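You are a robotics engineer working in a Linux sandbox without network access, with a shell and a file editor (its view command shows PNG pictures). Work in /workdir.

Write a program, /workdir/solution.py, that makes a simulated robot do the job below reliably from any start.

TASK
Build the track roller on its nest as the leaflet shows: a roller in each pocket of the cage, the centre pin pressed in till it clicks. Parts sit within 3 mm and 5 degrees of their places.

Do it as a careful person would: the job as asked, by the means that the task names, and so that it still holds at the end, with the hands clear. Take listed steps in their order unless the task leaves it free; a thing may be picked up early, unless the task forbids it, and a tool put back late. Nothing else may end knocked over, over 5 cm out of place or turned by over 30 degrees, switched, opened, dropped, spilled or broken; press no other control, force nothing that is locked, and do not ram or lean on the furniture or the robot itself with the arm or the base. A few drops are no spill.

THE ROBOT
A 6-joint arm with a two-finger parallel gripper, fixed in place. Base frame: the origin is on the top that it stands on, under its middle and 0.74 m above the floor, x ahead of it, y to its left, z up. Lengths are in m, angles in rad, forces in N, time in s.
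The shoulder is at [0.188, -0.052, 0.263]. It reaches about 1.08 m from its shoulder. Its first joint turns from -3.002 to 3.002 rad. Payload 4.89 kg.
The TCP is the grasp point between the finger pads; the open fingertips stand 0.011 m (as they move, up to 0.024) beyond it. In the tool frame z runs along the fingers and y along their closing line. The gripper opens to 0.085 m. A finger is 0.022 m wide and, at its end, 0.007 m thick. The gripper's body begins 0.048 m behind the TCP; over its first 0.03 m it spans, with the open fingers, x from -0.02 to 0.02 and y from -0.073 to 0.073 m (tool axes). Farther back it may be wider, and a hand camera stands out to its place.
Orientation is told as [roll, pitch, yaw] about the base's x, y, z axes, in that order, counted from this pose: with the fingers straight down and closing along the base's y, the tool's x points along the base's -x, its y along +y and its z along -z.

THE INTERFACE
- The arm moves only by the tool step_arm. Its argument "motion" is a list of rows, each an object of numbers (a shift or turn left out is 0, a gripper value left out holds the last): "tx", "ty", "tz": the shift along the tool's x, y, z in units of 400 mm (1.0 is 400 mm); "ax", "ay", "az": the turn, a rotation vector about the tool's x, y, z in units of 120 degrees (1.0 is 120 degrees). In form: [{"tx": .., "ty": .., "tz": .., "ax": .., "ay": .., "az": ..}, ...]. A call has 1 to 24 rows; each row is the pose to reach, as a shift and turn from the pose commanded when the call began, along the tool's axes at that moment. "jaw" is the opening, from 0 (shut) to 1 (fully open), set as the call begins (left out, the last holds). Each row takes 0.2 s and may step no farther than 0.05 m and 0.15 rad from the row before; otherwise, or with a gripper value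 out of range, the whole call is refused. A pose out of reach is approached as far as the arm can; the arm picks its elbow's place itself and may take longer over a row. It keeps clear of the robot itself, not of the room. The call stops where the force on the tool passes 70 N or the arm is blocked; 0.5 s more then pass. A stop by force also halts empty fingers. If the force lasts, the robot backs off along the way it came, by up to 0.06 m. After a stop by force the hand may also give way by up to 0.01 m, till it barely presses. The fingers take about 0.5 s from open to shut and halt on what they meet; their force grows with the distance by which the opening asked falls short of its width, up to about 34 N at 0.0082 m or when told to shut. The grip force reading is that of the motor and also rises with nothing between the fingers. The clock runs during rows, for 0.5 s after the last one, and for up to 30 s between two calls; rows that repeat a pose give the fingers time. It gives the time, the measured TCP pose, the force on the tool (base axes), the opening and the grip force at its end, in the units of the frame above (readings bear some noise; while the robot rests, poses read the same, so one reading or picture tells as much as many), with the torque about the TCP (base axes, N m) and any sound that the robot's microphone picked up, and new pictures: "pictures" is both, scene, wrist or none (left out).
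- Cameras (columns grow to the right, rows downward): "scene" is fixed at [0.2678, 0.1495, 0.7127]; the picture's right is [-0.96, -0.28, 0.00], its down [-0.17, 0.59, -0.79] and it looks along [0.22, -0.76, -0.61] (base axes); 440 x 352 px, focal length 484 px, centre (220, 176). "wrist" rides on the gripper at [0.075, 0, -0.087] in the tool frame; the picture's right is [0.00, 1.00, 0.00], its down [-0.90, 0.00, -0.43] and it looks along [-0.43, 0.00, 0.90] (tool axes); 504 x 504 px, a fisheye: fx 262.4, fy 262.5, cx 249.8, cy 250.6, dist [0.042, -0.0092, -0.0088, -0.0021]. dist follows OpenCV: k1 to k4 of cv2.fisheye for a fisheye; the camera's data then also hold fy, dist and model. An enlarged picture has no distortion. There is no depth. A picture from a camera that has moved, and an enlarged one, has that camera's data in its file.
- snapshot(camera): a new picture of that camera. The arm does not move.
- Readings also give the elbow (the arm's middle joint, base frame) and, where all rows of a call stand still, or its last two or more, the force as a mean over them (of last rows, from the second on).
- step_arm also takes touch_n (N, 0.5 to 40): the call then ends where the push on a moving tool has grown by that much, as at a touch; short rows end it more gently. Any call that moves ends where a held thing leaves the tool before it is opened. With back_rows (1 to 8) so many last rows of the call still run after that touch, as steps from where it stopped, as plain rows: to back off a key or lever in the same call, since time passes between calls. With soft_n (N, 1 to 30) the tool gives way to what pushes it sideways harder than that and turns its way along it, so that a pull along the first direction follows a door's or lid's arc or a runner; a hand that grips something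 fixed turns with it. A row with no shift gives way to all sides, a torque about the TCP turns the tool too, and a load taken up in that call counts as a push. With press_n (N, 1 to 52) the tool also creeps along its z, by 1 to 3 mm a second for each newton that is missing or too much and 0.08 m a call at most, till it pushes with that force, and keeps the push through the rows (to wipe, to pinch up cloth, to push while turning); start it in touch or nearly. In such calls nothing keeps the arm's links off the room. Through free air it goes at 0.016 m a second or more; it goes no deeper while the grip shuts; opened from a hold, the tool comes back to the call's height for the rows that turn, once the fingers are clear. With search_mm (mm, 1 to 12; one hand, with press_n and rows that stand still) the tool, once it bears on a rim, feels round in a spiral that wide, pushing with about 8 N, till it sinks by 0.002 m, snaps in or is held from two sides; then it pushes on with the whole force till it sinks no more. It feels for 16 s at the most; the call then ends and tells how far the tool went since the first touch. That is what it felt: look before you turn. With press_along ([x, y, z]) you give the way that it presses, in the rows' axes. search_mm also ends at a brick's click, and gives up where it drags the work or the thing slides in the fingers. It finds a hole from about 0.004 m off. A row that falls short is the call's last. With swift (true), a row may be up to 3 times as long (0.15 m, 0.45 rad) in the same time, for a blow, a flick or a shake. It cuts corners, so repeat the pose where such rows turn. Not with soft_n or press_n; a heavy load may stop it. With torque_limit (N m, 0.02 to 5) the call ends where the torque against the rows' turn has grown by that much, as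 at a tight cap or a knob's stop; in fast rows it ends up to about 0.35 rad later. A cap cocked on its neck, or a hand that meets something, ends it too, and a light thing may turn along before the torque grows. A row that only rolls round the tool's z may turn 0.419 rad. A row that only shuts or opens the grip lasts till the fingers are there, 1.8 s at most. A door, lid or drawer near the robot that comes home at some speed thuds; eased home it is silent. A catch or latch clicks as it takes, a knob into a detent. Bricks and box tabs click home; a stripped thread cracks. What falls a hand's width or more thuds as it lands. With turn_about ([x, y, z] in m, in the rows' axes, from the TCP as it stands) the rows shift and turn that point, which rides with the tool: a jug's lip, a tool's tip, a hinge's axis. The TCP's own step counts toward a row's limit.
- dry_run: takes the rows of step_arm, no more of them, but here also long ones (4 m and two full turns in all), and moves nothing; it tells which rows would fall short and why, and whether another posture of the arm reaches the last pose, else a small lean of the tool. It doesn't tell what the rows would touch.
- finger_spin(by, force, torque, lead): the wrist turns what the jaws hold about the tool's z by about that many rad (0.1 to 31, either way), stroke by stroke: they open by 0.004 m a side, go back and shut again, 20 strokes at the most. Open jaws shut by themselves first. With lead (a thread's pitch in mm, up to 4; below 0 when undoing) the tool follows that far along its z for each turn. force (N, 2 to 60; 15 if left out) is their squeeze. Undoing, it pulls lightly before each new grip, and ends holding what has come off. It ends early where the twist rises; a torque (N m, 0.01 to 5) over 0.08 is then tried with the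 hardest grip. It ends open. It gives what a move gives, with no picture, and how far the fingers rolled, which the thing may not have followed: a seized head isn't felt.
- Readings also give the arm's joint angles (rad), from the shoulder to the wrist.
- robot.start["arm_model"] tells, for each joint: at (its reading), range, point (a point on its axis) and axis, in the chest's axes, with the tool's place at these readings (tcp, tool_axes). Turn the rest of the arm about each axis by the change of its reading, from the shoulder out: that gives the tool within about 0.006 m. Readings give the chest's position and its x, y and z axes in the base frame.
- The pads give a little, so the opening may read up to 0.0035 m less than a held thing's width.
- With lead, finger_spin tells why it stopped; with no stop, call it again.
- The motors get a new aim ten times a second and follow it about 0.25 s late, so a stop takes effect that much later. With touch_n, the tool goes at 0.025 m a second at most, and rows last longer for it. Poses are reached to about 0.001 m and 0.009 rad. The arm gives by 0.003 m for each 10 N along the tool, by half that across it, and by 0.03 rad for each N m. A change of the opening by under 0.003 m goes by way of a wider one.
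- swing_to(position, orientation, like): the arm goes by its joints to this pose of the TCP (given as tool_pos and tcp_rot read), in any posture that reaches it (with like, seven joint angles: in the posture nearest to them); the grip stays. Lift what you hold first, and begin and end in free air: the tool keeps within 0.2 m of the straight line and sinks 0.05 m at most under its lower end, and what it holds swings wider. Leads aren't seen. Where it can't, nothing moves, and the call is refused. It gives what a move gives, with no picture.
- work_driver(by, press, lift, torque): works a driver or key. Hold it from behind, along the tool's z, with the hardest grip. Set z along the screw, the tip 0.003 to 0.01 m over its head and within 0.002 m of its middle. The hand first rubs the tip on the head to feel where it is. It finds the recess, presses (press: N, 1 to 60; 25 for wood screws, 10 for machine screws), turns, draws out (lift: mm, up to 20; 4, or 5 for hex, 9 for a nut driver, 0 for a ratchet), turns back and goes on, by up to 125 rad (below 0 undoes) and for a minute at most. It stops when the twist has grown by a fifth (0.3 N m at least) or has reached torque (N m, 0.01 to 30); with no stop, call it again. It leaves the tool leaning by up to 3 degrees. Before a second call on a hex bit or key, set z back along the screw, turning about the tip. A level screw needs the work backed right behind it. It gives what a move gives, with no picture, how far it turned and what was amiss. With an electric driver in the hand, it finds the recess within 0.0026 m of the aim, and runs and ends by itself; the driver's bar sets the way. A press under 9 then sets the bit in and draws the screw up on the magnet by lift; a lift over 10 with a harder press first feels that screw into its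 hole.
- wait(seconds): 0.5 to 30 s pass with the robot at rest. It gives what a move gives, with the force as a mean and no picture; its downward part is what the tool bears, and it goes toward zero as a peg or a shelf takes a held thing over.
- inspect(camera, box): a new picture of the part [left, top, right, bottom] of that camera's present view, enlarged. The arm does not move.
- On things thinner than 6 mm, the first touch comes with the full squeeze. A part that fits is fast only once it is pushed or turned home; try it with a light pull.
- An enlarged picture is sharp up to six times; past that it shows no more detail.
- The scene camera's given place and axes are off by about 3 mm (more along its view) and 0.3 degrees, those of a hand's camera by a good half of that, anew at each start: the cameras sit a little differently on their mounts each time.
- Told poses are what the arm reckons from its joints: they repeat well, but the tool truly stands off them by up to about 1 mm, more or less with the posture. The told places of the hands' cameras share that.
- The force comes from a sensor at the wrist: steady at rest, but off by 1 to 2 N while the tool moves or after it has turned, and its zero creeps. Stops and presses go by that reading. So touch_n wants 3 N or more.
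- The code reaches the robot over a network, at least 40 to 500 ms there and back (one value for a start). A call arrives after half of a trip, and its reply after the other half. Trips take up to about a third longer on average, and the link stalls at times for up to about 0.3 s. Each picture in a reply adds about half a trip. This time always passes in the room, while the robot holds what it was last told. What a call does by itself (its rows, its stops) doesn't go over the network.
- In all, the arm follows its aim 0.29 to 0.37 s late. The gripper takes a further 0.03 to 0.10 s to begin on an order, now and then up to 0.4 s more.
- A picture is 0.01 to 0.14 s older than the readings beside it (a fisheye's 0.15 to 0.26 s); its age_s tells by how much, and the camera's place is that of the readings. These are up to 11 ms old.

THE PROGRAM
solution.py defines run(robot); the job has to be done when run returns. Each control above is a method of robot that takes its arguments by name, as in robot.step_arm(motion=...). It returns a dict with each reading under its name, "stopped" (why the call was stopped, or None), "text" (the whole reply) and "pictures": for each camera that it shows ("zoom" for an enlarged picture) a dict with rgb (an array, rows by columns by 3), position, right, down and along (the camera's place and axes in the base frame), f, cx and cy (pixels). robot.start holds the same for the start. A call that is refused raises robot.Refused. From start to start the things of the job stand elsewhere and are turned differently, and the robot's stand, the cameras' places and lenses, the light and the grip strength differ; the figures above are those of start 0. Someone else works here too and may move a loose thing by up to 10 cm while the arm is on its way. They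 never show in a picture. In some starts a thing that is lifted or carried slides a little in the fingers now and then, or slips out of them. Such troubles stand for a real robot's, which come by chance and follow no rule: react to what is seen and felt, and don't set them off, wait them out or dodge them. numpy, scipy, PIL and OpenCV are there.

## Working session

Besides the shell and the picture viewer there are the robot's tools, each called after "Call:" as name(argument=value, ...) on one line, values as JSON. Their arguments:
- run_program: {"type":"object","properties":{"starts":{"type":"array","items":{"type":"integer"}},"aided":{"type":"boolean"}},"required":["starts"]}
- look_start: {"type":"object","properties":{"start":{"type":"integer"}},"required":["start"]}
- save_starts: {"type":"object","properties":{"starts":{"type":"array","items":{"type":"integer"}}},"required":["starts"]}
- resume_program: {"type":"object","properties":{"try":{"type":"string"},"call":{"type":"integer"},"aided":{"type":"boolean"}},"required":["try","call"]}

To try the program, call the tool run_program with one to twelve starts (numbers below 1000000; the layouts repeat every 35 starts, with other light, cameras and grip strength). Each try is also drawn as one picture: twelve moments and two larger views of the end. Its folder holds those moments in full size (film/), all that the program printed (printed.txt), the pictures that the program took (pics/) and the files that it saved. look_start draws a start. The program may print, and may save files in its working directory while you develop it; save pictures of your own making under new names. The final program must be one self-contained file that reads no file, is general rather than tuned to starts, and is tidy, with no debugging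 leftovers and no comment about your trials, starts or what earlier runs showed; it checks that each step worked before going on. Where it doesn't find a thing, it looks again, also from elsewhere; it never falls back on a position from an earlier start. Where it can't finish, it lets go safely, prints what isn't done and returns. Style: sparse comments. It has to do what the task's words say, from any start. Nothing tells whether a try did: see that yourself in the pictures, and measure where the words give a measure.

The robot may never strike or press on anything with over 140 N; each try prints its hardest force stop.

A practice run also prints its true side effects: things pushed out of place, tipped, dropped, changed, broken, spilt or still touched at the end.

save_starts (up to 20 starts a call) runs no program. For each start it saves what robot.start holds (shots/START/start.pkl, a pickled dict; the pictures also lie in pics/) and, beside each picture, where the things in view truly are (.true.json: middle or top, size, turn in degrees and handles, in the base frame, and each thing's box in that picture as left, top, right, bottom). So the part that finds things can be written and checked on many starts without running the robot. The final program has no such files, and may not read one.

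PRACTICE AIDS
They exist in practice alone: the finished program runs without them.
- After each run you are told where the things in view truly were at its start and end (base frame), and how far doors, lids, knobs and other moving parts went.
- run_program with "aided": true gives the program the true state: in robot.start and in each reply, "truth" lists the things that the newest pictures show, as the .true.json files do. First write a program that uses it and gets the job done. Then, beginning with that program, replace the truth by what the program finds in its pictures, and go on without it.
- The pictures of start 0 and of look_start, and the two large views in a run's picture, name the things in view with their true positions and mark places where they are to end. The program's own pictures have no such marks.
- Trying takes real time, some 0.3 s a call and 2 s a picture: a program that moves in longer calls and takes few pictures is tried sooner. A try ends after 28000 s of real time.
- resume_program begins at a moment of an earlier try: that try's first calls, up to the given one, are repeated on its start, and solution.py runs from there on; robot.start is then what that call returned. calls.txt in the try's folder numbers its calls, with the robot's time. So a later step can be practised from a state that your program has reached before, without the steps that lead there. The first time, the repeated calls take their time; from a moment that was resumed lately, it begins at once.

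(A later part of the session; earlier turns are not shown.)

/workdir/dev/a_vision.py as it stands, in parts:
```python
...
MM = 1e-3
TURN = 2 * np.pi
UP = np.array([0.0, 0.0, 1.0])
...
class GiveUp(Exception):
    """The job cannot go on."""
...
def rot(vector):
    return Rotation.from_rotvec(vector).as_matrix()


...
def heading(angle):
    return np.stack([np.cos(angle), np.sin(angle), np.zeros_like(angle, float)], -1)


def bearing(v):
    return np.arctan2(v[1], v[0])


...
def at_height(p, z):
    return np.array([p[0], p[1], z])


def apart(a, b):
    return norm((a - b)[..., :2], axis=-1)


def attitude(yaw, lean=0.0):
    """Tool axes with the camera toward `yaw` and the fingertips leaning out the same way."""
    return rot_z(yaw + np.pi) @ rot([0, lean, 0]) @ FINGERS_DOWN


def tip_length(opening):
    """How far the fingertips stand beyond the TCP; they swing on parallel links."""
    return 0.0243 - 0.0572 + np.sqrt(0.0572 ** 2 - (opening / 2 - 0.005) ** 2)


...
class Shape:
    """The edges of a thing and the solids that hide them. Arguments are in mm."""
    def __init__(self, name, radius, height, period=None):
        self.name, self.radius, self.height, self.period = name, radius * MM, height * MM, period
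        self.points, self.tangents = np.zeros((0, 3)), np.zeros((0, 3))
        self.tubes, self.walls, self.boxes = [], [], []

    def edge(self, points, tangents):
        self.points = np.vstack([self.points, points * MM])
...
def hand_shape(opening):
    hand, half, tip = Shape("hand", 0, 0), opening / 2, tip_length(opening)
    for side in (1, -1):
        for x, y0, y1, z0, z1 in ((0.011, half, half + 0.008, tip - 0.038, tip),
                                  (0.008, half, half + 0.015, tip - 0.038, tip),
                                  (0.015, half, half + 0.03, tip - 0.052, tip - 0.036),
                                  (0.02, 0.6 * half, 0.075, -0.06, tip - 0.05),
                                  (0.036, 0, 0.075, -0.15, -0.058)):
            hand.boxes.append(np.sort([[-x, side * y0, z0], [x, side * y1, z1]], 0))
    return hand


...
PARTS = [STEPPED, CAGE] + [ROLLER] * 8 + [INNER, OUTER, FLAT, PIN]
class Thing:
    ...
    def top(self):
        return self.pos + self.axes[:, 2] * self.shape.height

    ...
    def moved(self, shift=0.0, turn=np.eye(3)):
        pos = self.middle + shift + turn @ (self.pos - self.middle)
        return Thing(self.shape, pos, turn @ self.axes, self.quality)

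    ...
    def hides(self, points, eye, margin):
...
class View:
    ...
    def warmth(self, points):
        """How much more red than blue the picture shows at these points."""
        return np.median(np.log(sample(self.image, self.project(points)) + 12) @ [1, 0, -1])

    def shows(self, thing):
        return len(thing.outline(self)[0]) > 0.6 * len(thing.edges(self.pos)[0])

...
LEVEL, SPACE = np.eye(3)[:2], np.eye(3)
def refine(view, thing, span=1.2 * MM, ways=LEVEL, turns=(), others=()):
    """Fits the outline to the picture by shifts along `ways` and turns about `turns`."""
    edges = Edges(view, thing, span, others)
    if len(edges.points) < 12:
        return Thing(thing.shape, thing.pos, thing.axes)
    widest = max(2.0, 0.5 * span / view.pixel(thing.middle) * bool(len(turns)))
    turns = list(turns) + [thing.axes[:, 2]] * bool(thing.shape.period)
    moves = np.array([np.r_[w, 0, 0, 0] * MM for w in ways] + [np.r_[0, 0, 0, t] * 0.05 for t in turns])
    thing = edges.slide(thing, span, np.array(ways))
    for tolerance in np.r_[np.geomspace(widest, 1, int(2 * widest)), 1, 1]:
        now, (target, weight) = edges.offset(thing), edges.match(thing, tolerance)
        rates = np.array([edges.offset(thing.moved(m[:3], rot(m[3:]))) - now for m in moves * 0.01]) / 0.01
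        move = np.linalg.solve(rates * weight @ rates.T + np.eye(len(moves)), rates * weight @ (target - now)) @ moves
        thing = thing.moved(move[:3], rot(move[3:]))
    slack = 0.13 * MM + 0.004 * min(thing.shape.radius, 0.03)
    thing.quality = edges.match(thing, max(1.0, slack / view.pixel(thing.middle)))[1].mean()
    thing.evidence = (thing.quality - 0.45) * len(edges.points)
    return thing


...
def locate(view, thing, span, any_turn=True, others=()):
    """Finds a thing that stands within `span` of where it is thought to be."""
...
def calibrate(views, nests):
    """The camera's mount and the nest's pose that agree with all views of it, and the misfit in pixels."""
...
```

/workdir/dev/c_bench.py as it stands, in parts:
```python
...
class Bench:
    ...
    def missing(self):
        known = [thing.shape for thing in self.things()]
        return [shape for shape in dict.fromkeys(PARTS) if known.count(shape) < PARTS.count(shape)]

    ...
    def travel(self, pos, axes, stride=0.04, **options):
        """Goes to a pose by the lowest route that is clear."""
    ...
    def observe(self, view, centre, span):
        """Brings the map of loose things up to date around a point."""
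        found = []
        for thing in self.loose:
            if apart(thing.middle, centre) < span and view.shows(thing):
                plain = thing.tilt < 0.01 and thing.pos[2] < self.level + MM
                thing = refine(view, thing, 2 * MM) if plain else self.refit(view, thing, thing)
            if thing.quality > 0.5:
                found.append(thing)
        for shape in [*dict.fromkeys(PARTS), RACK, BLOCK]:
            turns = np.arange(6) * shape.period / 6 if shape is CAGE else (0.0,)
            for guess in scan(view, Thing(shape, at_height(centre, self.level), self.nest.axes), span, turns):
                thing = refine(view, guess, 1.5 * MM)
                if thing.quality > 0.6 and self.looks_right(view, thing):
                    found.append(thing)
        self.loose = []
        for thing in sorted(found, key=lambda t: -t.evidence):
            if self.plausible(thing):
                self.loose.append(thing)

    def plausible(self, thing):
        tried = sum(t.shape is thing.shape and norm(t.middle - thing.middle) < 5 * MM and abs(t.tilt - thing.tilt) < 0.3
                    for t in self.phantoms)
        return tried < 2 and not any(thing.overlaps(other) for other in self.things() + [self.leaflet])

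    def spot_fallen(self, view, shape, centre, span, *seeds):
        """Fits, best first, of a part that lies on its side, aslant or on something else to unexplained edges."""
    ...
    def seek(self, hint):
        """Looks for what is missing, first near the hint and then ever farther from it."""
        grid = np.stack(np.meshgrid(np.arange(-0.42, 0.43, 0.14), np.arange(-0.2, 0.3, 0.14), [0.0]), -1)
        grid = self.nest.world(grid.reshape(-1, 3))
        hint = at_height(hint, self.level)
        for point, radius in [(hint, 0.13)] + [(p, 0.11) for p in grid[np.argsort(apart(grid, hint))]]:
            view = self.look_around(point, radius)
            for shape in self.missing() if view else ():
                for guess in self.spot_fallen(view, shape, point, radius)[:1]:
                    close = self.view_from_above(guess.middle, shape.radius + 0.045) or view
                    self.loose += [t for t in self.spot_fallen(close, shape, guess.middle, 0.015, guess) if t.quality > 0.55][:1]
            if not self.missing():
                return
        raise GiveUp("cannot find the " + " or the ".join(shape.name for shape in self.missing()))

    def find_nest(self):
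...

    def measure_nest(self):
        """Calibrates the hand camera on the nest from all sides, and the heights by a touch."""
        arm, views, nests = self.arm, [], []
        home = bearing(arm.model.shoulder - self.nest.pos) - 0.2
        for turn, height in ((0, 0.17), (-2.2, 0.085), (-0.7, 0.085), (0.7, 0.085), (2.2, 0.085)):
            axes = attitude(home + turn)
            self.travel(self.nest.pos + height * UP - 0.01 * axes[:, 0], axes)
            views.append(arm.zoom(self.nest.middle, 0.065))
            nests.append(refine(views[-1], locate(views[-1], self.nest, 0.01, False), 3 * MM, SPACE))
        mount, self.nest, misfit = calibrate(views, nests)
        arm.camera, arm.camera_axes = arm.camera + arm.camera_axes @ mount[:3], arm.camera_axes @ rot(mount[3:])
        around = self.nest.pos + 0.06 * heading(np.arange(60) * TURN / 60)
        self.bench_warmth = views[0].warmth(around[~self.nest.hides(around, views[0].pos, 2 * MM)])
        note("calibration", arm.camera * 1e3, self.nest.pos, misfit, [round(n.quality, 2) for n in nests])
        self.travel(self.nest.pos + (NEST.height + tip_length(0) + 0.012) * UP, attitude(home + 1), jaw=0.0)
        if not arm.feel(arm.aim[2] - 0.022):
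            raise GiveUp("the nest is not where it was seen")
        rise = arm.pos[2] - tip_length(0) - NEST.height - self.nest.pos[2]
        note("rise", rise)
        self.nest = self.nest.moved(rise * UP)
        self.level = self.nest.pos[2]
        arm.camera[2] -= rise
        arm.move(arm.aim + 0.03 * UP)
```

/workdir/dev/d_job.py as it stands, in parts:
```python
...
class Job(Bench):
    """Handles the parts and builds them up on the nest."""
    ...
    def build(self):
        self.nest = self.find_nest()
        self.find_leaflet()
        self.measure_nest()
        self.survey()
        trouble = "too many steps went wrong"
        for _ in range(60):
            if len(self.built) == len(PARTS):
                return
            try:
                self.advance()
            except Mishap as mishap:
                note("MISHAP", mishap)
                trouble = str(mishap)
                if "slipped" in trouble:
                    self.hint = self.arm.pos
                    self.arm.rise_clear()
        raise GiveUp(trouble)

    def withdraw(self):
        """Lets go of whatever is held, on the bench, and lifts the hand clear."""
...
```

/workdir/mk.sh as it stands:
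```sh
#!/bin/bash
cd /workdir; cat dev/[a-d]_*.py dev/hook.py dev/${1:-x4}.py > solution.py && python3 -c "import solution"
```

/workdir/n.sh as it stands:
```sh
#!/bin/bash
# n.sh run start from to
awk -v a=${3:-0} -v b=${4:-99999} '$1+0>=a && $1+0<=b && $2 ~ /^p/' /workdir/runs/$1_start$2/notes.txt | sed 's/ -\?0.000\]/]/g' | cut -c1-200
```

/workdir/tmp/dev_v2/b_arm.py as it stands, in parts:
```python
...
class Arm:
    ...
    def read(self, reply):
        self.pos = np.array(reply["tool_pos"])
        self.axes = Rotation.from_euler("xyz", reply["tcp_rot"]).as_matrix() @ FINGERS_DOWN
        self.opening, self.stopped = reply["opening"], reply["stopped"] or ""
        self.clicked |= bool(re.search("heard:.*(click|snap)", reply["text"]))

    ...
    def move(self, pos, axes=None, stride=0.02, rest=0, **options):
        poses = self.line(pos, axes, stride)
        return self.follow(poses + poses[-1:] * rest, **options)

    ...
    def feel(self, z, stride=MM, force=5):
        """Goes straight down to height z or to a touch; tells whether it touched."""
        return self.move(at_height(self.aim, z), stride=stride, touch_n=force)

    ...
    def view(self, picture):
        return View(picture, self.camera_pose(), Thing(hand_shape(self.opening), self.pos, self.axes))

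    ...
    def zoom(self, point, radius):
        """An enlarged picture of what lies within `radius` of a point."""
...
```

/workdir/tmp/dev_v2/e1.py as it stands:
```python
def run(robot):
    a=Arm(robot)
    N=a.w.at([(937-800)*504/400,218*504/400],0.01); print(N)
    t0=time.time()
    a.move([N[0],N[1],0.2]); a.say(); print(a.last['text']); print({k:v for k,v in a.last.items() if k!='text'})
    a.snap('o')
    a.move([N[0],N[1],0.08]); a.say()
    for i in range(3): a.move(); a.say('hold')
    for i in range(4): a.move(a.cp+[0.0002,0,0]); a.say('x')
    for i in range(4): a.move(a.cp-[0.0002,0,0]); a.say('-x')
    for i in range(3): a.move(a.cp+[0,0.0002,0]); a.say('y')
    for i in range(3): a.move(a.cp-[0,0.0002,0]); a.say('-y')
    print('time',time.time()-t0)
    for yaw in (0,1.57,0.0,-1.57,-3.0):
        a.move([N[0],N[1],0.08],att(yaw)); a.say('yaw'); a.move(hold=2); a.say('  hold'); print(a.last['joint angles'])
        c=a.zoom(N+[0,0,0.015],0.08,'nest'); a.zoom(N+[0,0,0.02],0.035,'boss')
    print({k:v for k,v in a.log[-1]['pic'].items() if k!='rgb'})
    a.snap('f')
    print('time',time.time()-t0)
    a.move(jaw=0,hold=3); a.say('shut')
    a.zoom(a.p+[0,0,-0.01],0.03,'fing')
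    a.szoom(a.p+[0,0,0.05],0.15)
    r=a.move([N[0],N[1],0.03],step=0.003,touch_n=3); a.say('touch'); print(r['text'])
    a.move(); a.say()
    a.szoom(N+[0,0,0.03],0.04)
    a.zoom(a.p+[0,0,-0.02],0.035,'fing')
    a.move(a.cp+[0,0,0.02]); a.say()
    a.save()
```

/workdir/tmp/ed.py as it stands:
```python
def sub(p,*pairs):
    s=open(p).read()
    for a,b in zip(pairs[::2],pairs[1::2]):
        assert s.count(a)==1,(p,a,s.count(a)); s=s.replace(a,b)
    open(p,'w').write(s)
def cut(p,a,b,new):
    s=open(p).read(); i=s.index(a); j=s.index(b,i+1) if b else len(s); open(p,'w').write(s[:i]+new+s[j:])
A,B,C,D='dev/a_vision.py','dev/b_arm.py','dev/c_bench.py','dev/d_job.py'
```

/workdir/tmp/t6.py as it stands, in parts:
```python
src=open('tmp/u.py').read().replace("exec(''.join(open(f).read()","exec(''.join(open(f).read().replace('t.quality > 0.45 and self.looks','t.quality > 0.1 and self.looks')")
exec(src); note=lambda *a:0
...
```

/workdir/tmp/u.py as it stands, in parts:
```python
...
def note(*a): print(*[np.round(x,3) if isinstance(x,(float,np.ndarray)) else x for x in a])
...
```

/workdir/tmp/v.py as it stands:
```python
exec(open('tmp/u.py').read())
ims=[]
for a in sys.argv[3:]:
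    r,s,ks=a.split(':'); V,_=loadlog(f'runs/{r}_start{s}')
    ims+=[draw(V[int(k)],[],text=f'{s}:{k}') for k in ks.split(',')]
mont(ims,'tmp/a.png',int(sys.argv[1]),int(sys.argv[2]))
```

```bash
cd /workdir && grep -h -E "calibration|rise" runs/01[0-3]_*/notes.txt | cut -c1-130 | paste - - | awk '{print}' | cut -c1-150; python3 - <<'E'
exec(open('/workdir/tmp/ed.py').read())
sub(A,"        self.tubes, self.walls, self.boxes = [], [], []\n","""        self.tubes, self.walls, self.boxes = [], [], []
        self.chance = 0.3 + 1 / radius  # the quality of fit that mere clutter can reach
""",'Shape("hand", 0, 0)','Shape("hand", 75, 0)',"(thing.quality - 0.45)","(thing.quality - thing.shape.chance)")
sub(C,"t.quality > 0.45 and self.looks","t.quality > shape.chance and self.looks",
'''            if apart(thing.middle, centre) < span and view.shows(thing):
                plain = thing.tilt < 0.01 and thing.pos[2] < self.level + MM
''','''            plain = thing.tilt < 0.01 and thing.pos[2] < self.level + MM
            if apart(thing.middle, centre) < span and view.shows(thing):
''',"            if thing.quality > 0.5:\n","            if thing.quality > (0.5 if plain else thing.shape.chance):\n",
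"        hint = at_height(hint, self.level)\n","        hint, doubtful = at_height(hint, self.level), []\n",
'''                    self.loose += [t for t in self.spot_fallen(close, shape, guess.middle, 0.015, guess) if t.quality > 0.55][:1]
''','''                    for fit in self.spot_fallen(close, shape, guess.middle, 0.015, guess)[:1]:
                        (self.loose if fit.quality > shape.chance + 0.1 else doubtful).append(fit)
''','''        raise GiveUp("cannot find the " + " or the ".join(shape.name for shape in self.missing()))
''','''        doubtful = [thing for thing in doubtful if thing.shape in self.missing() and self.plausible(thing)]
        if not doubtful:
            raise GiveUp("cannot find the " + " or the ".join(shape.name for shape in self.missing()))
        self.loose.append(max(doubtful, key=lambda thing: thing.evidence))
''')
cut(C,'    def measure_nest',None,'''    def measure_nest(self):
        """Finds the nest's exact place and the hand camera's mount from views all round."""
        arm = self.arm
        for home in bearing(arm.model.shoulder - self.nest.pos) - np.array([0.2, 0.45, -0.05]):
            views, nests = [], []
            for turn, height in ((0, 0.17), (-2.2, 0.085), (-0.7, 0.085), (0.7, 0.085), (2.2, 0.085)):
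                axes = attitude(home + turn)
                self.travel(self.nest.pos + height * UP - 0.01 * axes[:, 0], axes)
                views.append(arm.zoom(self.nest.middle, 0.065))
                nests.append(refine(views[-1], locate(views[-1], self.nest, 0.01, False), 3 * MM, SPACE))
            mount, nest, misfit = calibrate(views, nests)
            note("calibration", mount[:3] * 1e3, nest.pos, misfit, [round(n.quality, 2) for n in nests])
            if misfit < 1.2:
                break
        else:
            raise GiveUp("the views of the nest do not agree")
        arm.camera, arm.camera_axes = arm.camera + arm.camera_axes @ mount[:3], arm.camera_axes @ rot(mount[3:])
        around = nest.pos + 0.06 * heading(np.arange(60) * TURN / 60)
        self.nest, self.bench_warmth = nest, views[0].warmth(around[~nest.hides(around, views[0].pos, 2 * MM)])

    def touch_nest(self):
        """Takes the heights from a touch on the nest's top."""
        arm, axes = self.arm, attitude(bearing(self.arm.model.shoulder - self.nest.pos) + 0.8)
        self.travel(self.nest.top + (tip_length(0) + 0.012) * UP, axes, jaw=0.0)
        if not arm.feel(arm.aim[2] - 0.022):
            raise GiveUp("the nest is not where it was seen")
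        rise = arm.pos[2] - tip_length(0) - self.nest.top[2]
        note("rise", rise)
        self.nest = self.nest.moved(rise * UP)
        self.level = self.nest.pos[2]
        arm.camera[2] -= rise
        arm.move(arm.aim + 0.03 * UP)


''')
sub(D,"        self.measure_nest()\n","        self.measure_nest()\n        self.touch_nest()\n")
open('/workdir/dev/z_run.py','w').write('''
def run(robot):
    job = Job(robot)
    try:
        job.build()
        print("The track roller is built and its centre pin is home.")
    except (GiveUp, Mishap, robot.Refused) as trouble:
        left = dict.fromkeys(shape.name for shape in PARTS[len(job.built):])
        print(f"Stopped: {trouble}. Not fitted: {', '.join(left)}.")
    finally:
        job.withdraw()
''')
E
./mk.sh x4
```

```text
33 p6 calibration [73.698 0.243 -83.739] [0.466 -0.666 0.000] 0.5665 [0.77, 0.76, 0.72, 0.78, 0.78]	42 p6 rise -0.0003
26 p6 calibration [73.626 0.132 -84.699] [0.571 -0.560 0.000] 0.4989 [0.77, 0.78, 0.81, 0.72, 0.78]	33 p6 rise -0.0005
26 p6 calibration [74.032 -1.514 -87.182] [0.700 0.142 -0.000] 0.5506 [0.82, 0.82, 0.82, 0.82, 0.83]	33 p6 rise -0.0001
25 p6 calibration [74.974 0.927 -85.153] [0.750 0.092 0.000] 0.5475 [0.75, 0.76, 0.76, 0.76, 0.73]	32 p6 rise -0.0001
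26 p6 calibration [73.863 0.278 -84.570] [0.571 -0.560 0.000] 0.5182 [0.77, 0.78, 0.8, 0.73, 0.76]	34 p6 rise -0.0003
25 p6 calibration [77.560 -2.331 -91.059] [0.595 -0.395 -0.000] 0.5117 [0.76, 0.68, 0.74, 0.71, 0.66]	33 p6 rise -0.0009
25 p6 calibration [72.784 0.816 -84.489] [0.666 -0.465 0.000] 0.4433 [0.82, 0.8, 0.79, 0.79, 0.79]	32 p6 rise -0.0002
26 p6 calibration [74.476 -0.003 -88.369] [0.666 -0.324 -0.000] 0.4504 [0.85, 0.84, 0.86, 0.88, 0.83]	34 p6 rise -0.0001
25 p6 calibration [75.069 1.084 -85.103] [0.750 0.092 0.000] 0.6099 [0.75, 0.75, 0.76, 0.78, 0.74]	33 p6 rise -0.0001
27 p6 calibration [76.083 -0.493 -88.740] [0.666 -0.325 -0.000] 0.6156 [0.82, 0.83, 0.84, 0.81, 0.83]	35 p6 rise 0.0002
29 p6 calibration [78.069 -2.215 -86.832] [0.596 -0.394 0.000] 0.5356 [0.84, 0.83, 0.85, 0.85, 0.8]	38 p6 rise -0.0001
32 p6 calibration [72.836 -0.182 -85.303] [0.595 -0.395 0.000] 0.5615 [0.69, 0.67, 0.67, 0.7, 0.68]	41 p6 rise -0.0004
30 p6 calibration [73.844 -0.687 -86.232] [0.666 -0.324 0.000] 0.4575 [0.85, 0.83, 0.88, 0.8, 0.84]	39 p6 rise -0.0001
25 p6 calibration [75.166 1.346 -87.641] [0.595 -0.253 0.000] 0.5582 [0.81, 0.83, 0.85, 0.81, 0.8]	32 p6 rise -0.0003
32 p6 calibration [77.685 -1.868 -89.189] [0.701 0.142 -0.000] 0.5387 [0.8, 0.8, 0.82, 0.78, 0.78]	40 p6 rise -0.0002
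24 p6 calibration [75.852 -0.882 -88.022] [0.666 -0.324 0.000] 0.4687 [0.83, 0.8, 0.83, 0.82, 0.8]	31 p6 rise -0.0003
```

Call:
run_program(starts=[11,12,13,14,15,17,18,19,20,21], aided=true)

```text
start 11: the program ran to its end; ended at 539 s after 344 calls; force stops 0; side effects: none; picture: runs/014_start11/film.png
truly, at the start (base frame, m): stepped side plate middle [0.584, -0.573, 0.005], turned -42.0 degrees; roller cage middle [0.362, -0.361, 0.005], turned -77.0 degrees; inner ring middle [0.346, -0.643, 0.01], turned -135.0 degrees; outer ring middle [0.26, -0.527, 0.011], turned -6.0 degrees; flat side plate middle [0.441, -0.424, 0.004], turned -83.0 degrees; bearing roller middle [0.52, -0.538, 0.009], turned 81.0 degrees; bearing roller middle [0.564, -0.501, 0.009], turned -166.0 degrees; bearing roller middle [0.515, -0.405, 0.009], turned 179.0 degrees; bearing roller middle [0.479, -0.499, 0.009], turned 161.0 degrees; bearing roller middle [0.6, -0.476, 0.009], turned -105.0 degrees; bearing roller middle [0.409, -0.533, 0.009], turned -95.0 degrees; bearing roller middle [0.567, -0.82, 0.009], turned 107.0 degrees; bearing roller middle [0.528, -0.437, 0.009], turned -132.0 degrees; centre pin middle [0.642, -0.751, 0.022], turned -169.0 degrees; blue cloth middle [0.368, 0.162, 0.048], its own corners [[0.252, 0.172, 0.047], [0.333, 0.058, 0.035], [0.438, 0.168, 0.057], [0.36, 0.287, 0.035]], 38% lying open
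truly, at the end (base frame, m): stepped side plate middle [0.466, -0.595, 0.029], turned -177.0 degrees; outer ring middle [0.466, -0.594, 0.043], turned 84.0 degrees; flat side plate middle [0.466, -0.595, 0.059], turned -37.0 degrees; centre pin middle [0.466, -0.595, 0.051], turned -169.0 degrees; leaflet middle [0.259, -0.802, 0.133], turned 145.0 degrees
done True
894 18 ['313 the roller slipped out']

start 12: the program ran to its end; ended at 562 s after 336 calls; force stops 0; side effects: none; picture: runs/014_start12/film.png
truly, at the start (base frame, m): stepped side plate middle [0.604, -0.345, 0.005], turned -73.0 degrees; roller cage middle [0.77, -0.609, 0.005], turned 161.0 degrees; inner ring middle [0.392, -0.483, 0.01], turned 124.0 degrees; outer ring middle [0.606, -0.706, 0.011], turned 152.0 degrees; flat side plate middle [0.505, -0.619, 0.004], turned -82.0 degrees; bearing roller middle [0.474, -0.54, 0.009], turned -132.0 degrees; bearing roller middle [0.323, -0.428, 0.009], turned 177.0 degrees; bearing roller middle [0.436, -0.539, 0.009], turned 171.0 degrees; bearing roller middle [0.461, -0.464, 0.009], turned 60.0 degrees; bearing roller middle [0.672, -0.538, 0.009], turned -54.0 degrees; bearing roller middle [0.327, -0.391, 0.009], turned -148.0 degrees; bearing roller middle [0.683, -0.619, 0.009], turned -146.0 degrees; bearing roller middle [0.699, -0.472, 0.009], turned 113.0 degrees; centre pin middle [0.45, -0.238, 0.022], turned 134.0 degrees
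truly, at the end (base frame, m): stepped side plate middle [0.595, -0.465, 0.029], turned -28.0 degrees; outer ring middle [0.595, -0.465, 0.043], turned -118.0 degrees; flat side plate middle [0.595, -0.465, 0.059], turned -82.0 degrees; centre pin middle [0.595, -0.465, 0.051], turned -137.0 degrees; leaflet middle [0.84, -0.323, 0.133], turned -42.0 degrees
done True
895 17 ['282 the roller slipped out']

start 13: the program ran to its end; ended at 522 s after 307 calls; force stops 0; side effects: none; picture: runs/014_start13/film.png
truly, at the start (base frame, m): stepped side plate middle [0.694, -0.583, 0.005], turned 51.0 degrees; roller cage middle [0.767, -0.651, 0.005], turned 82.0 degrees; inner ring middle [0.601, -0.666, 0.01], turned -37.0 degrees; outer ring middle [0.784, -0.502, 0.011], turned 156.0 degrees; flat side plate middle [0.531, -0.543, 0.004], turned 178.0 degrees; bearing roller middle [0.424, -0.44, 0.009], turned -155.0 degrees; bearing roller middle [0.348, -0.42, 0.009], turned 147.0 degrees; bearing roller middle [0.466, -0.463, 0.009], turned -175.0 degrees; bearing roller middle [0.722, -0.429, 0.009], turned 140.0 degrees; bearing roller middle [0.694, -0.49, 0.009], turned 98.0 degrees; bearing roller middle [0.765, -0.413, 0.009], turned -12.0 degrees; centre pin middle [0.629, -0.522, 0.022], turned -136.0 degrees
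truly, at the end (base frame, m): stepped side plate middle [0.596, -0.395, 0.029], turned 96.0 degrees; outer ring middle [0.596, -0.395, 0.043], turned -160.0 degrees; flat side plate middle [0.596, -0.395, 0.059], turned -137.0 degrees; centre pin middle [0.596, -0.395, 0.051], turned -91.0 degrees; leaflet middle [0.847, -0.269, 0.133], turned -42.0 degrees
done True
796 16 []

start 14: the program ran to its end; ended at 628 s after 347 calls; force stops 0; side effects: none; picture: runs/014_start14/film.png
truly, at the start (base frame, m): stepped side plate middle [0.87, -0.624, 0.005], turned -89.0 degrees; roller cage middle [0.678, -0.648, 0.005], turned 150.0 degrees; inner ring middle [0.659, -0.236, 0.01], turned -37.0 degrees; outer ring middle [0.553, -0.486, 0.011], turned 111.0 degrees; flat side plate middle [0.591, -0.34, 0.004], turned 35.0 degrees; bearing roller middle [0.498, -0.162, 0.009], turned -150.0 degrees; bearing roller middle [0.418, -0.37, 0.009], turned -146.0 degrees; bearing roller middle [0.726, -0.543, 0.009], turned -59.0 degrees; bearing roller middle [0.39, -0.344, 0.009], turned -65.0 degrees; bearing roller middle [0.56, -0.139, 0.009], turned -106.0 degrees; bearing roller middle [0.47, -0.434, 0.009], turned -20.0 degrees; bearing roller middle [0.761, -0.396, 0.009], turned 69.0 degrees; bearing roller middle [0.674, -0.56, 0.009], turned -15.0 degrees; centre pin middle [0.74, -0.436, 0.022], turned -7.0 degrees
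truly, at the end (base frame, m): stepped side plate middle [0.666, -0.395, 0.029], turned 59.0 degrees; outer ring middle [0.666, -0.396, 0.043], turned 156.0 degrees; flat side plate middle [0.666, -0.395, 0.059], turned 34.0 degrees; centre pin middle [0.666, -0.395, 0.051], turned 38.0 degrees; leaflet middle [0.875, -0.229, 0.133], turned -38.0 degrees
done True
1025 65 ['150 the stepped side plate slipped out', '197 the roller cage slipped out']

start 15: the program ran to its end; ended at 542 s after 322 calls; force stops 0; side effects: none; picture: runs/014_start15/film.png
truly, at the start (base frame, m): stepped side plate middle [0.737, -0.555, 0.005], turned -172.0 degrees; roller cage middle [0.987, -0.461, 0.005], turned 24.0 degrees; inner ring middle [0.519, -0.381, 0.01], turned -158.0 degrees; outer ring middle [0.622, -0.441, 0.011], turned -135.0 degrees; flat side plate middle [0.749, -0.435, 0.004], turned 33.0 degrees; bearing roller middle [0.588, -0.376, 0.009], turned 165.0 degrees; bearing roller middle [0.55, -0.329, 0.009], turned -130.0 degrees; bearing roller middle [0.582, -0.111, 0.009], turned 92.0 degrees; bearing roller middle [0.738, -0.258, 0.009], turned -52.0 degrees; bearing roller middle [0.797, -0.376, 0.009], turned 47.0 degrees; bearing roller middle [0.508, -0.315, 0.009], turned 175.0 degrees; bearing roller middle [0.472, -0.411, 0.009], turned 136.0 degrees; centre pin middle [0.544, -0.165, 0.022], turned 106.0 degrees; belt pulley middle [0.387, -0.009, 0.007], turned -45.0 degrees; spacer sleeve middle [0.333, -0.047, 0.006], turned -45.0 degrees; nylon roller middle [0.392, 0.064, 0.01], turned -45.0 degrees
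truly, at the end (base frame, m): stepped side plate middle [0.666, -0.324, 0.029], turned -37.0 degrees; outer ring middle [0.667, -0.324, 0.043], turned -90.0 degrees; flat side plate middle [0.666, -0.324, 0.059], turned 78.0 degrees; centre pin middle [0.666, -0.324, 0.051], turned 150.0 degrees; leaflet middle [0.81, -0.104, 0.133], turned -50.0 degrees
done True
853 18 ['158 the roller slipped out']

start 17: the program ran to its end; ended at 887 s after 416 calls; force stops 0; side effects: none; picture: runs/014_start17/film.png
truly, at the start (base frame, m): stepped side plate middle [0.788, -0.31, 0.005], turned 120.0 degrees; roller cage middle [0.714, -0.469, 0.005], turned 17.0 degrees; inner ring middle [0.569, -0.442, 0.01], turned -151.0 degrees; outer ring middle [0.747, -0.575, 0.011], turned 40.0 degrees; flat side plate middle [0.88, -0.438, 0.004], turned 132.0 degrees; bearing roller middle [0.598, -0.267, 0.009], turned 178.0 degrees; bearing roller middle [0.488, -0.382, 0.009], turned 1.0 degrees; bearing roller middle [0.487, -0.424, 0.009], turned 108.0 degrees; bearing roller middle [0.407, -0.284, 0.009], turned 174.0 degrees; bearing roller middle [0.572, -0.045, 0.009], turned 65.0 degrees; bearing roller middle [0.559, -0.37, 0.009], turned 78.0 degrees; bearing roller middle [0.583, -0.3, 0.009], turned 58.0 degrees; centre pin middle [0.589, -0.121, 0.022], turned -46.0 degrees; belt pulley middle [0.387, -0.009, 0.007], turned -45.0 degrees; spacer sleeve middle [0.333, -0.047, 0.006], turned -45.0 degrees; nylon roller middle [0.392, 0.064, 0.01], turned -45.0 degrees
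truly, at the end (base frame, m): stepped side plate middle [0.666, -0.324, 0.029], turned -105.0 degrees; roller cage middle [0.667, -0.324, 0.037], turned 89.0 degrees; inner ring middle [0.569, -0.442, 0.01], turned -151.0 degrees; outer ring middle [0.747, -0.575, 0.011], turned 40.0 degrees; flat side plate middle [0.835, -0.409, 0.004], turned 132.0 degrees; bearing roller middle [0.688, -0.324, 0.044], turned 168.0 degrees; bearing roller middle [0.653, -0.338, 0.044], turned -81.0 degrees; bearing roller middle [0.681, -0.339, 0.044], turned 171.0 degrees; bearing roller middle [0.713, -0.252, 0.009], turned 176.0 degrees; centre pin middle [0.589, -0.121, 0.022], turned -46.0 degrees; belt pulley middle [0.387, -0.009, 0.007], turned -45.0 degrees; spacer sleeve middle [0.333, -0.047, 0.006], turned -45.0 degrees; rubber roller middle [0.327, 0.041, 0.01], turned -45.0 degrees; nylon roller middle [0.377, 0.066, 0.01], turned -45.0 degrees; spacer sleeve middle [0.299, -0.013, 0.006], turned -45.0 degrees; spacer sleeve middle [0.265, 0.021, 0.006], turned -45.0 degrees
FAIL GiveUp('the roller is not where it was')
1167 59 ['233 the roller slipped out', '318 the roller is not where it was', '380 the roller is not where it was', '551 the fingers met something beside the roller', '561 the fingers met something beside the roller', '570 the fingers met something beside the roller', '580 the fingers met something beside the roller', '590 the fingers met something beside the roller']

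start 18: the program ran to its end; ended at 715 s after 395 calls; force stops 0; side effects: none; picture: runs/014_start18/film.png
truly, at the start (base frame, m): stepped side plate middle [0.76, -0.692, 0.005], turned -113.0 degrees; roller cage middle [0.826, -0.628, 0.005], turned -87.0 degrees; inner ring middle [0.666, -0.771, 0.01], turned 58.0 degrees; outer ring middle [0.638, -0.612, 0.011], turned 1.0 degrees; flat side plate middle [0.475, -0.571, 0.004], turned -88.0 degrees; bearing roller middle [0.448, -0.489, 0.009], turned 102.0 degrees; bearing roller middle [0.615, -0.367, 0.009], turned 118.0 degrees; bearing roller middle [0.338, -0.33, 0.009], turned 143.0 degrees; bearing roller middle [0.485, -0.376, 0.009], turned -76.0 degrees; bearing roller middle [0.279, -0.367, 0.009], turned -116.0 degrees; bearing roller middle [0.543, -0.528, 0.009], turned 53.0 degrees; bearing roller middle [0.648, -0.376, 0.009], turned 13.0 degrees; bearing roller middle [0.549, -0.207, 0.009], turned 51.0 degrees; centre pin middle [0.361, -0.458, 0.022], turned 0.0 degrees; belt pulley middle [0.316, -0.151, 0.007], turned -45.0 degrees; spacer sleeve middle [0.262, -0.189, 0.006], turned -45.0 degrees
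truly, at the end (base frame, m): stepped side plate middle [0.595, -0.465, 0.029], turned 67.0 degrees; outer ring middle [0.595, -0.466, 0.043], turned 46.0 degrees; flat side plate middle [0.595, -0.465, 0.059], turned -43.0 degrees; centre pin middle [0.595, -0.465, 0.051], turned 90.0 degrees; leaflet middle [0.81, -0.321, 0.133], turned -48.0 degrees
done True
1110 93 ['173 the inner ring is not where it was', '216 the grip missed the inner ring', '229 the inner ring is not where it was']

start 19: the program ran to its end; ended at 706 s after 363 calls; force stops 0; side effects: none; picture: runs/014_start19/film.png
truly, at the start (base frame, m): stepped side plate middle [0.795, -0.611, 0.005], turned 45.0 degrees; roller cage middle [0.573, -0.523, 0.005], turned 31.0 degrees; inner ring middle [0.563, -0.397, 0.01], turned 102.0 degrees; outer ring middle [0.951, -0.496, 0.011], turned -169.0 degrees; flat side plate middle [0.658, -0.275, 0.004], turned -36.0 degrees; bearing roller middle [0.509, -0.406, 0.009], turned 105.0 degrees; bearing roller middle [0.561, -0.297, 0.009], turned -95.0 degrees; bearing roller middle [0.708, -0.633, 0.009], turned 7.0 degrees; bearing roller middle [0.737, -0.452, 0.009], turned -77.0 degrees; bearing roller middle [0.42, -0.235, 0.009], turned 97.0 degrees; bearing roller middle [0.366, -0.388, 0.009], turned -171.0 degrees; bearing roller middle [0.462, -0.428, 0.009], turned -98.0 degrees; bearing roller middle [0.384, -0.327, 0.009], turned -27.0 degrees; centre pin middle [0.593, -0.207, 0.022], turned -63.0 degrees; spacer sleeve middle [0.333, -0.118, 0.006], turned -45.0 degrees; spacer sleeve middle [0.299, -0.084, 0.006], turned -45.0 degrees
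truly, at the end (base frame, m): stepped side plate middle [0.666, -0.395, 0.029], turned 179.0 degrees; outer ring middle [0.667, -0.395, 0.043], turned 101.0 degrees; flat side plate middle [0.667, -0.395, 0.059], turned 10.0 degrees; centre pin middle [0.666, -0.395, 0.051], turned -17.0 degrees; leaflet middle [0.896, -0.205, 0.133], turned -46.0 degrees
done True
1019 19 ['175 the roller cage slid in the fingers']

start 20: the program ran to its end; ended at 585 s after 319 calls; force stops 0; side effects: none; picture: runs/014_start20/film.png
truly, at the start (base frame, m): stepped side plate middle [0.784, -0.533, 0.005], turned 19.0 degrees; roller cage middle [0.617, -0.495, 0.005], turned 50.0 degrees; inner ring middle [0.613, -0.155, 0.01], turned 78.0 degrees; outer ring middle [0.458, -0.401, 0.011], turned 75.0 degrees; flat side plate middle [0.736, -0.336, 0.004], turned 39.0 degrees; bearing roller middle [0.364, -0.156, 0.009], turned -132.0 degrees; bearing roller middle [0.563, -0.127, 0.009], turned 155.0 degrees; bearing roller middle [0.538, -0.44, 0.009], turned 125.0 degrees; bearing roller middle [0.553, -0.225, 0.009], turned -121.0 degrees; bearing roller middle [0.686, -0.239, 0.009], turned 161.0 degrees; bearing roller middle [0.513, -0.253, 0.009], turned 78.0 degrees; bearing roller middle [0.661, -0.222, 0.009], turned 179.0 degrees; bearing roller middle [0.339, -0.34, 0.009], turned -109.0 degrees; centre pin middle [0.673, -0.289, 0.022], turned 123.0 degrees
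truly, at the end (base frame, m): stepped side plate middle [0.595, -0.324, 0.029], turned 110.0 degrees; outer ring middle [0.596, -0.324, 0.043], turned 120.0 degrees; flat side plate middle [0.596, -0.324, 0.059], turned 83.0 degrees; centre pin middle [0.596, -0.324, 0.051], turned 78.0 degrees; leaflet middle [0.815, -0.142, 0.133], turned -46.0 degrees
done True
918 16 []

start 21: the program ran to its end; ended at 550 s after 323 calls; force stops 0; side effects: none; picture: runs/014_start21/film.png
truly, at the start (base frame, m): stepped side plate middle [0.659, -0.582, 0.005], turned -142.0 degrees; roller cage middle [0.816, -0.701, 0.005], turned 104.0 degrees; inner ring middle [0.603, -0.473, 0.01], turned -110.0 degrees; outer ring middle [0.797, -0.495, 0.011], turned -32.0 degrees; flat side plate middle [0.653, -0.265, 0.004], turned 41.0 degrees; bearing roller middle [0.568, -0.416, 0.009], turned -101.0 degrees; bearing roller middle [0.775, -0.435, 0.009], turned 91.0 degrees; bearing roller middle [0.503, -0.204, 0.009], turned -79.0 degrees; bearing roller middle [0.496, -0.455, 0.009], turned 86.0 degrees; centre pin middle [0.59, -0.314, 0.022], turned 134.0 degrees
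truly, at the end (base frame, m): outer ring middle [0.665, -0.395, 0.043], turned 12.0 degrees; flat side plate middle [0.666, -0.395, 0.059], turned 41.0 degrees; centre pin middle [0.666, -0.395, 0.051], turned 134.0 degrees; leaflet middle [0.845, -0.183, 0.133], turned -55.0 degrees
done True
828 17 ['79 the grip missed the roller cage']
```

```bash
cd /workdir && ./n.sh 014 17 220 572 | grep -v -E "settle|grip \[|took|insert" | cut -c1-150; echo; ./n.sh 014 18 45 260 | grep -v -E "settle|grip \[|took|insert" | cut -c1-170; echo; ./n.sh 014 14 45 215 | grep -v -E "settle|grip \[|took|insert" | cut -c1-170
```

```text
233 p30 STOP stopped in row 15: the held thing left the tool; the commanded pose is now the measured one [0.719 -0.271 0.083] 0.0000
233 p30 MISHAP the roller slipped out
240 p32 confirm roller [-2.008 0.652 0.840] 0.3855 0.0000
276 p37 confirm roller [0.831 -0.118 -0.535] 0.7898 0.0000
276 p37 rollers [0.843 0.775 0.142 0.130 0.157 0.176 0.189 0.212] 0.7559 [-0.223 0.051] -0.0037
314 p42 confirm roller [0.574 0.192 -0.548] 0.8273 0.0000
314 p42 rollers [0.866 0.787 0.823 0.140 0.162 0.168 0.216 0.223] 0.7583 [0.104 -0.029] -0.0051
318 p43 MISHAP the roller is not where it was
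321 p44 fallen roller 0.1300 [0.566 -0.058 0.009] 0.6287 0.6010 [0.566 -0.058 0.009] 0.6078 0.5928
331 p45 fallen roller 0.0150
334 p46 fallen roller 0.1100 [0.565 -0.057 0.008] 2.1192 0.5818 [0.565 -0.057 0.008] 2.1189 0.5783
342 p47 fallen roller 0.0150
346 p48 fallen roller 0.1100
353 p49 fallen roller 0.1100
361 p50 fallen roller 0.1100
369 p51 fallen roller 0.1100 [0.392 0.064 0.008] 0.0000 0.5521
376 p52 fallen roller 0.0150 [0.392 0.064 0.008] 0.0000 0.6214 [0.392 0.064 0.008] 0.0000 0.5989
380 p53 MISHAP the roller is not where it was
422 p59 confirm roller [0.151 -0.302 -0.236] 0.8565 0.0000
422 p59 rollers [0.880 0.824 0.781 0.870 0.163 0.116 0.308 0.226] 0.7572 [-0.074 0.284] -0.0049
442 p62 SLID [0.740 -0.005 -0.515] -0.0043 0.7812 [0.653 -0.309 0.060]
463 p64 confirm roller [0.770 0.634 0.176] 0.7895 0.0000
463 p64 rollers [0.879 0.830 0.793 0.832 0.831 0.162 0.297 0.235] 0.7650 [0.045 0.239] -0.0179
500 p69 confirm roller [0.298 -0.302 -0.706] 0.8365 0.0000
500 p69 rollers [0.844 0.775 0.814 0.831 0.826 0.891 0.161 0.192] 0.7689 [0.015 -0.334] -0.0205
538 p74 confirm roller [0.491 -0.700 -1.078] 0.7832 0.0000
538 p74 rollers [0.862 0.809 0.804 0.841 0.823 0.891 0.788 0.176] 0.7809 [0.073 -0.509] -0.0154
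551 p75 MISHAP the fingers met something beside the roller
561 p76 MISHAP the fingers met something beside the roller
570 p77 MISHAP the fingers met something beside the roller

51 p12 rol 0.86 rac 0.92 ste 0.79 out 0.76 fla 0.78 cen 0.81 blo 0.92 rol 0.80 rol 0.79 rol 0.79 rol 0.78 rol 0.76 rol 0.75 rol 0.75 rol 0.70 rol 0.65
54 p13 fallen inner ring 0.1300
63 p14 fallen inner ring 0.1100 [0.573 -0.477 0.038] 1.5921 0.3726
71 p15 fallen inner ring 0.0150
76 p16 fallen inner ring 0.1100
84 p17 fallen inner ring 0.1100
91 p18 fallen inner ring 0.1100
98 p19 fallen inner ring 0.1100
106 p20 fallen inner ring 0.1100
113 p21 fallen inner ring 0.1100 [0.473 -0.690 0.015] 1.7550 0.5195 [0.457 -0.588 0.022] 1.5522 0.3983
120 p22 fallen inner ring 0.0150 [0.472 -0.695 0.014] 1.5238 0.5816 [0.476 -0.698 0.014] 1.5211 0.5604
123 p23 rearrange roller cage [0.826 -0.627 0.004] 0.0000 0.8108 -0.4000
141 p23 put down True -0.4010 True [-0.200 0.037 0.100]
150 p24 rearrange stepped side plate [0.760 -0.691 0.004] 0.0000 0.7567 0.4000
166 p24 put down True 0.4000 True [-0.414 -0.607 0.400]
173 p25 MISHAP the inner ring is not where it was
174 p26 fallen inner ring 0.1300 [0.390 -0.613 0.014] 1.5176 0.6894 [0.403 -0.605 0.014] 1.5744 0.5299
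183 p27 fallen inner ring 0.0150
186 p28 fallen inner ring 0.1100
194 p29 fallen inner ring 0.1100 [0.477 -0.695 0.015] 1.7564 0.5353 [0.473 -0.690 0.015] 1.7563 0.5147
201 p30 fallen inner ring 0.0150 [0.478 -0.701 0.014] 1.5246 0.5901 [0.469 -0.692 0.014] 1.5236 0.5883
204 p31 rearrange inner ring [0.479 -0.702 0.014] 1.5056 0.5144 0.9600
216 p31 MISHAP the grip missed the inner ring
218 p32 fallen inner ring 0.1300 [0.565 -0.761 0.014] 1.5950 0.5848 [0.394 -0.617 0.014] 1.5440 0.5063
227 p33 fallen inner ring 0.0150 [0.555 -0.776 0.014] 1.6160 0.5014 [0.554 -0.775 0.014] 1.6158 0.4989
229 p34 MISHAP the inner ring is not where it was
234 p36 rearrange inner ring [0.666 -0.770 0.009] 0.0000 0.8359 0.3200
250 p36 put down True 0.3190 True [-0.585 -0.174 0.300]

62 p12 rac 0.92 rol 0.83 ste 0.80 fla 0.80 out 0.73 inn 0.72 cen 0.76 blo 0.93 rol 0.77 rol 0.76 rol 0.75 rol 0.74 rol 0.73 rol 0.71 rol 0.69
65 p13 fallen roller 0.1300
73 p14 fallen roller 0.1100
81 p15 fallen roller 0.1100
89 p16 fallen roller 0.1100
97 p17 fallen roller 0.1100
104 p18 fallen roller 0.1100
111 p19 fallen roller 0.1100
119 p20 fallen roller 0.1100
127 p21 fallen roller 0.1100
140 p23 rearrange stepped side plate [0.869 -0.624 0.004] 0.0000 0.7257 0.6400
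150 p23 STOP stopped in row 17: the held thing left the tool; the commanded pose is now the measured one [0.779 -0.490 0.083] 0.0000
150 p23 MISHAP the stepped side plate slipped out
185 p29 confirm stepped side plate [-0.311 -0.339 0.316] 0.7976 0.0000
197 p31 STOP stopped in row 9: the held thing left the tool; the commanded pose is now the measured one [0.661 -0.622 0.082] 0.0000
197 p31 MISHAP the roller cage slipped out
204 p33 confirm roller cage [1.305 -1.280 2.443] 0.1356 0.0156
```

```bash
cd /workdir && python3 tmp/v.py 4 450 014:17:33,43,44,52,75 014:18:9,10,22,26,35 014:14:9,22; ./n.sh 014 17 45 220 | grep -v -E "settle|grip \[|took|insert" | cut -c1-170;  ./n.sh 014 17 572 900 | cut -c1-100 | tail -8
```

```text
73 p12 rol 0.81 rac 0.86 ste 0.81 out 0.73 fla 0.77 inn 0.67 cen 0.76 blo 0.80 rol 0.79 rol 0.76 rol 0.74 rol 0.73 rol 0.73 rol 0.72 rol 0.69 rol 0.68 rol 0.68 rol 0.60 r
78 p13 rearrange flat side plate [0.880 -0.438 0.003] 0.0000 0.6892 0.0800
95 p13 put down True 0.0780 True [-0.341 0.558 0.200]
142 p18 confirm stepped side plate [0.034 -0.064 0.341] 0.7971 0.0000
175 p23 confirm roller cage [0.334 0.241 -0.312] 0.7645 0.0039
217 p28 confirm roller [0.318 -0.369 0.516] 0.8502 0.0000
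217 p28 rollers [0.880 0.139 0.175 0.154 0.214 0.177 0.309 0.232] 0.7396 [0.400 -0.524] 0.0079
826 p102 MISHAP the fingers met something beside the roller
837 p103 MISHAP the fingers met something beside the roller
847 p104 MISHAP the fingers met something beside the roller
857 p105 MISHAP the fingers met something beside the roller
868 p106 MISHAP the fingers met something beside the roller
878 p107 MISHAP the fingers met something beside the roller
880 p108 MISHAP the roller is not where it was
883 p109 Traceback (most recent call last):
```

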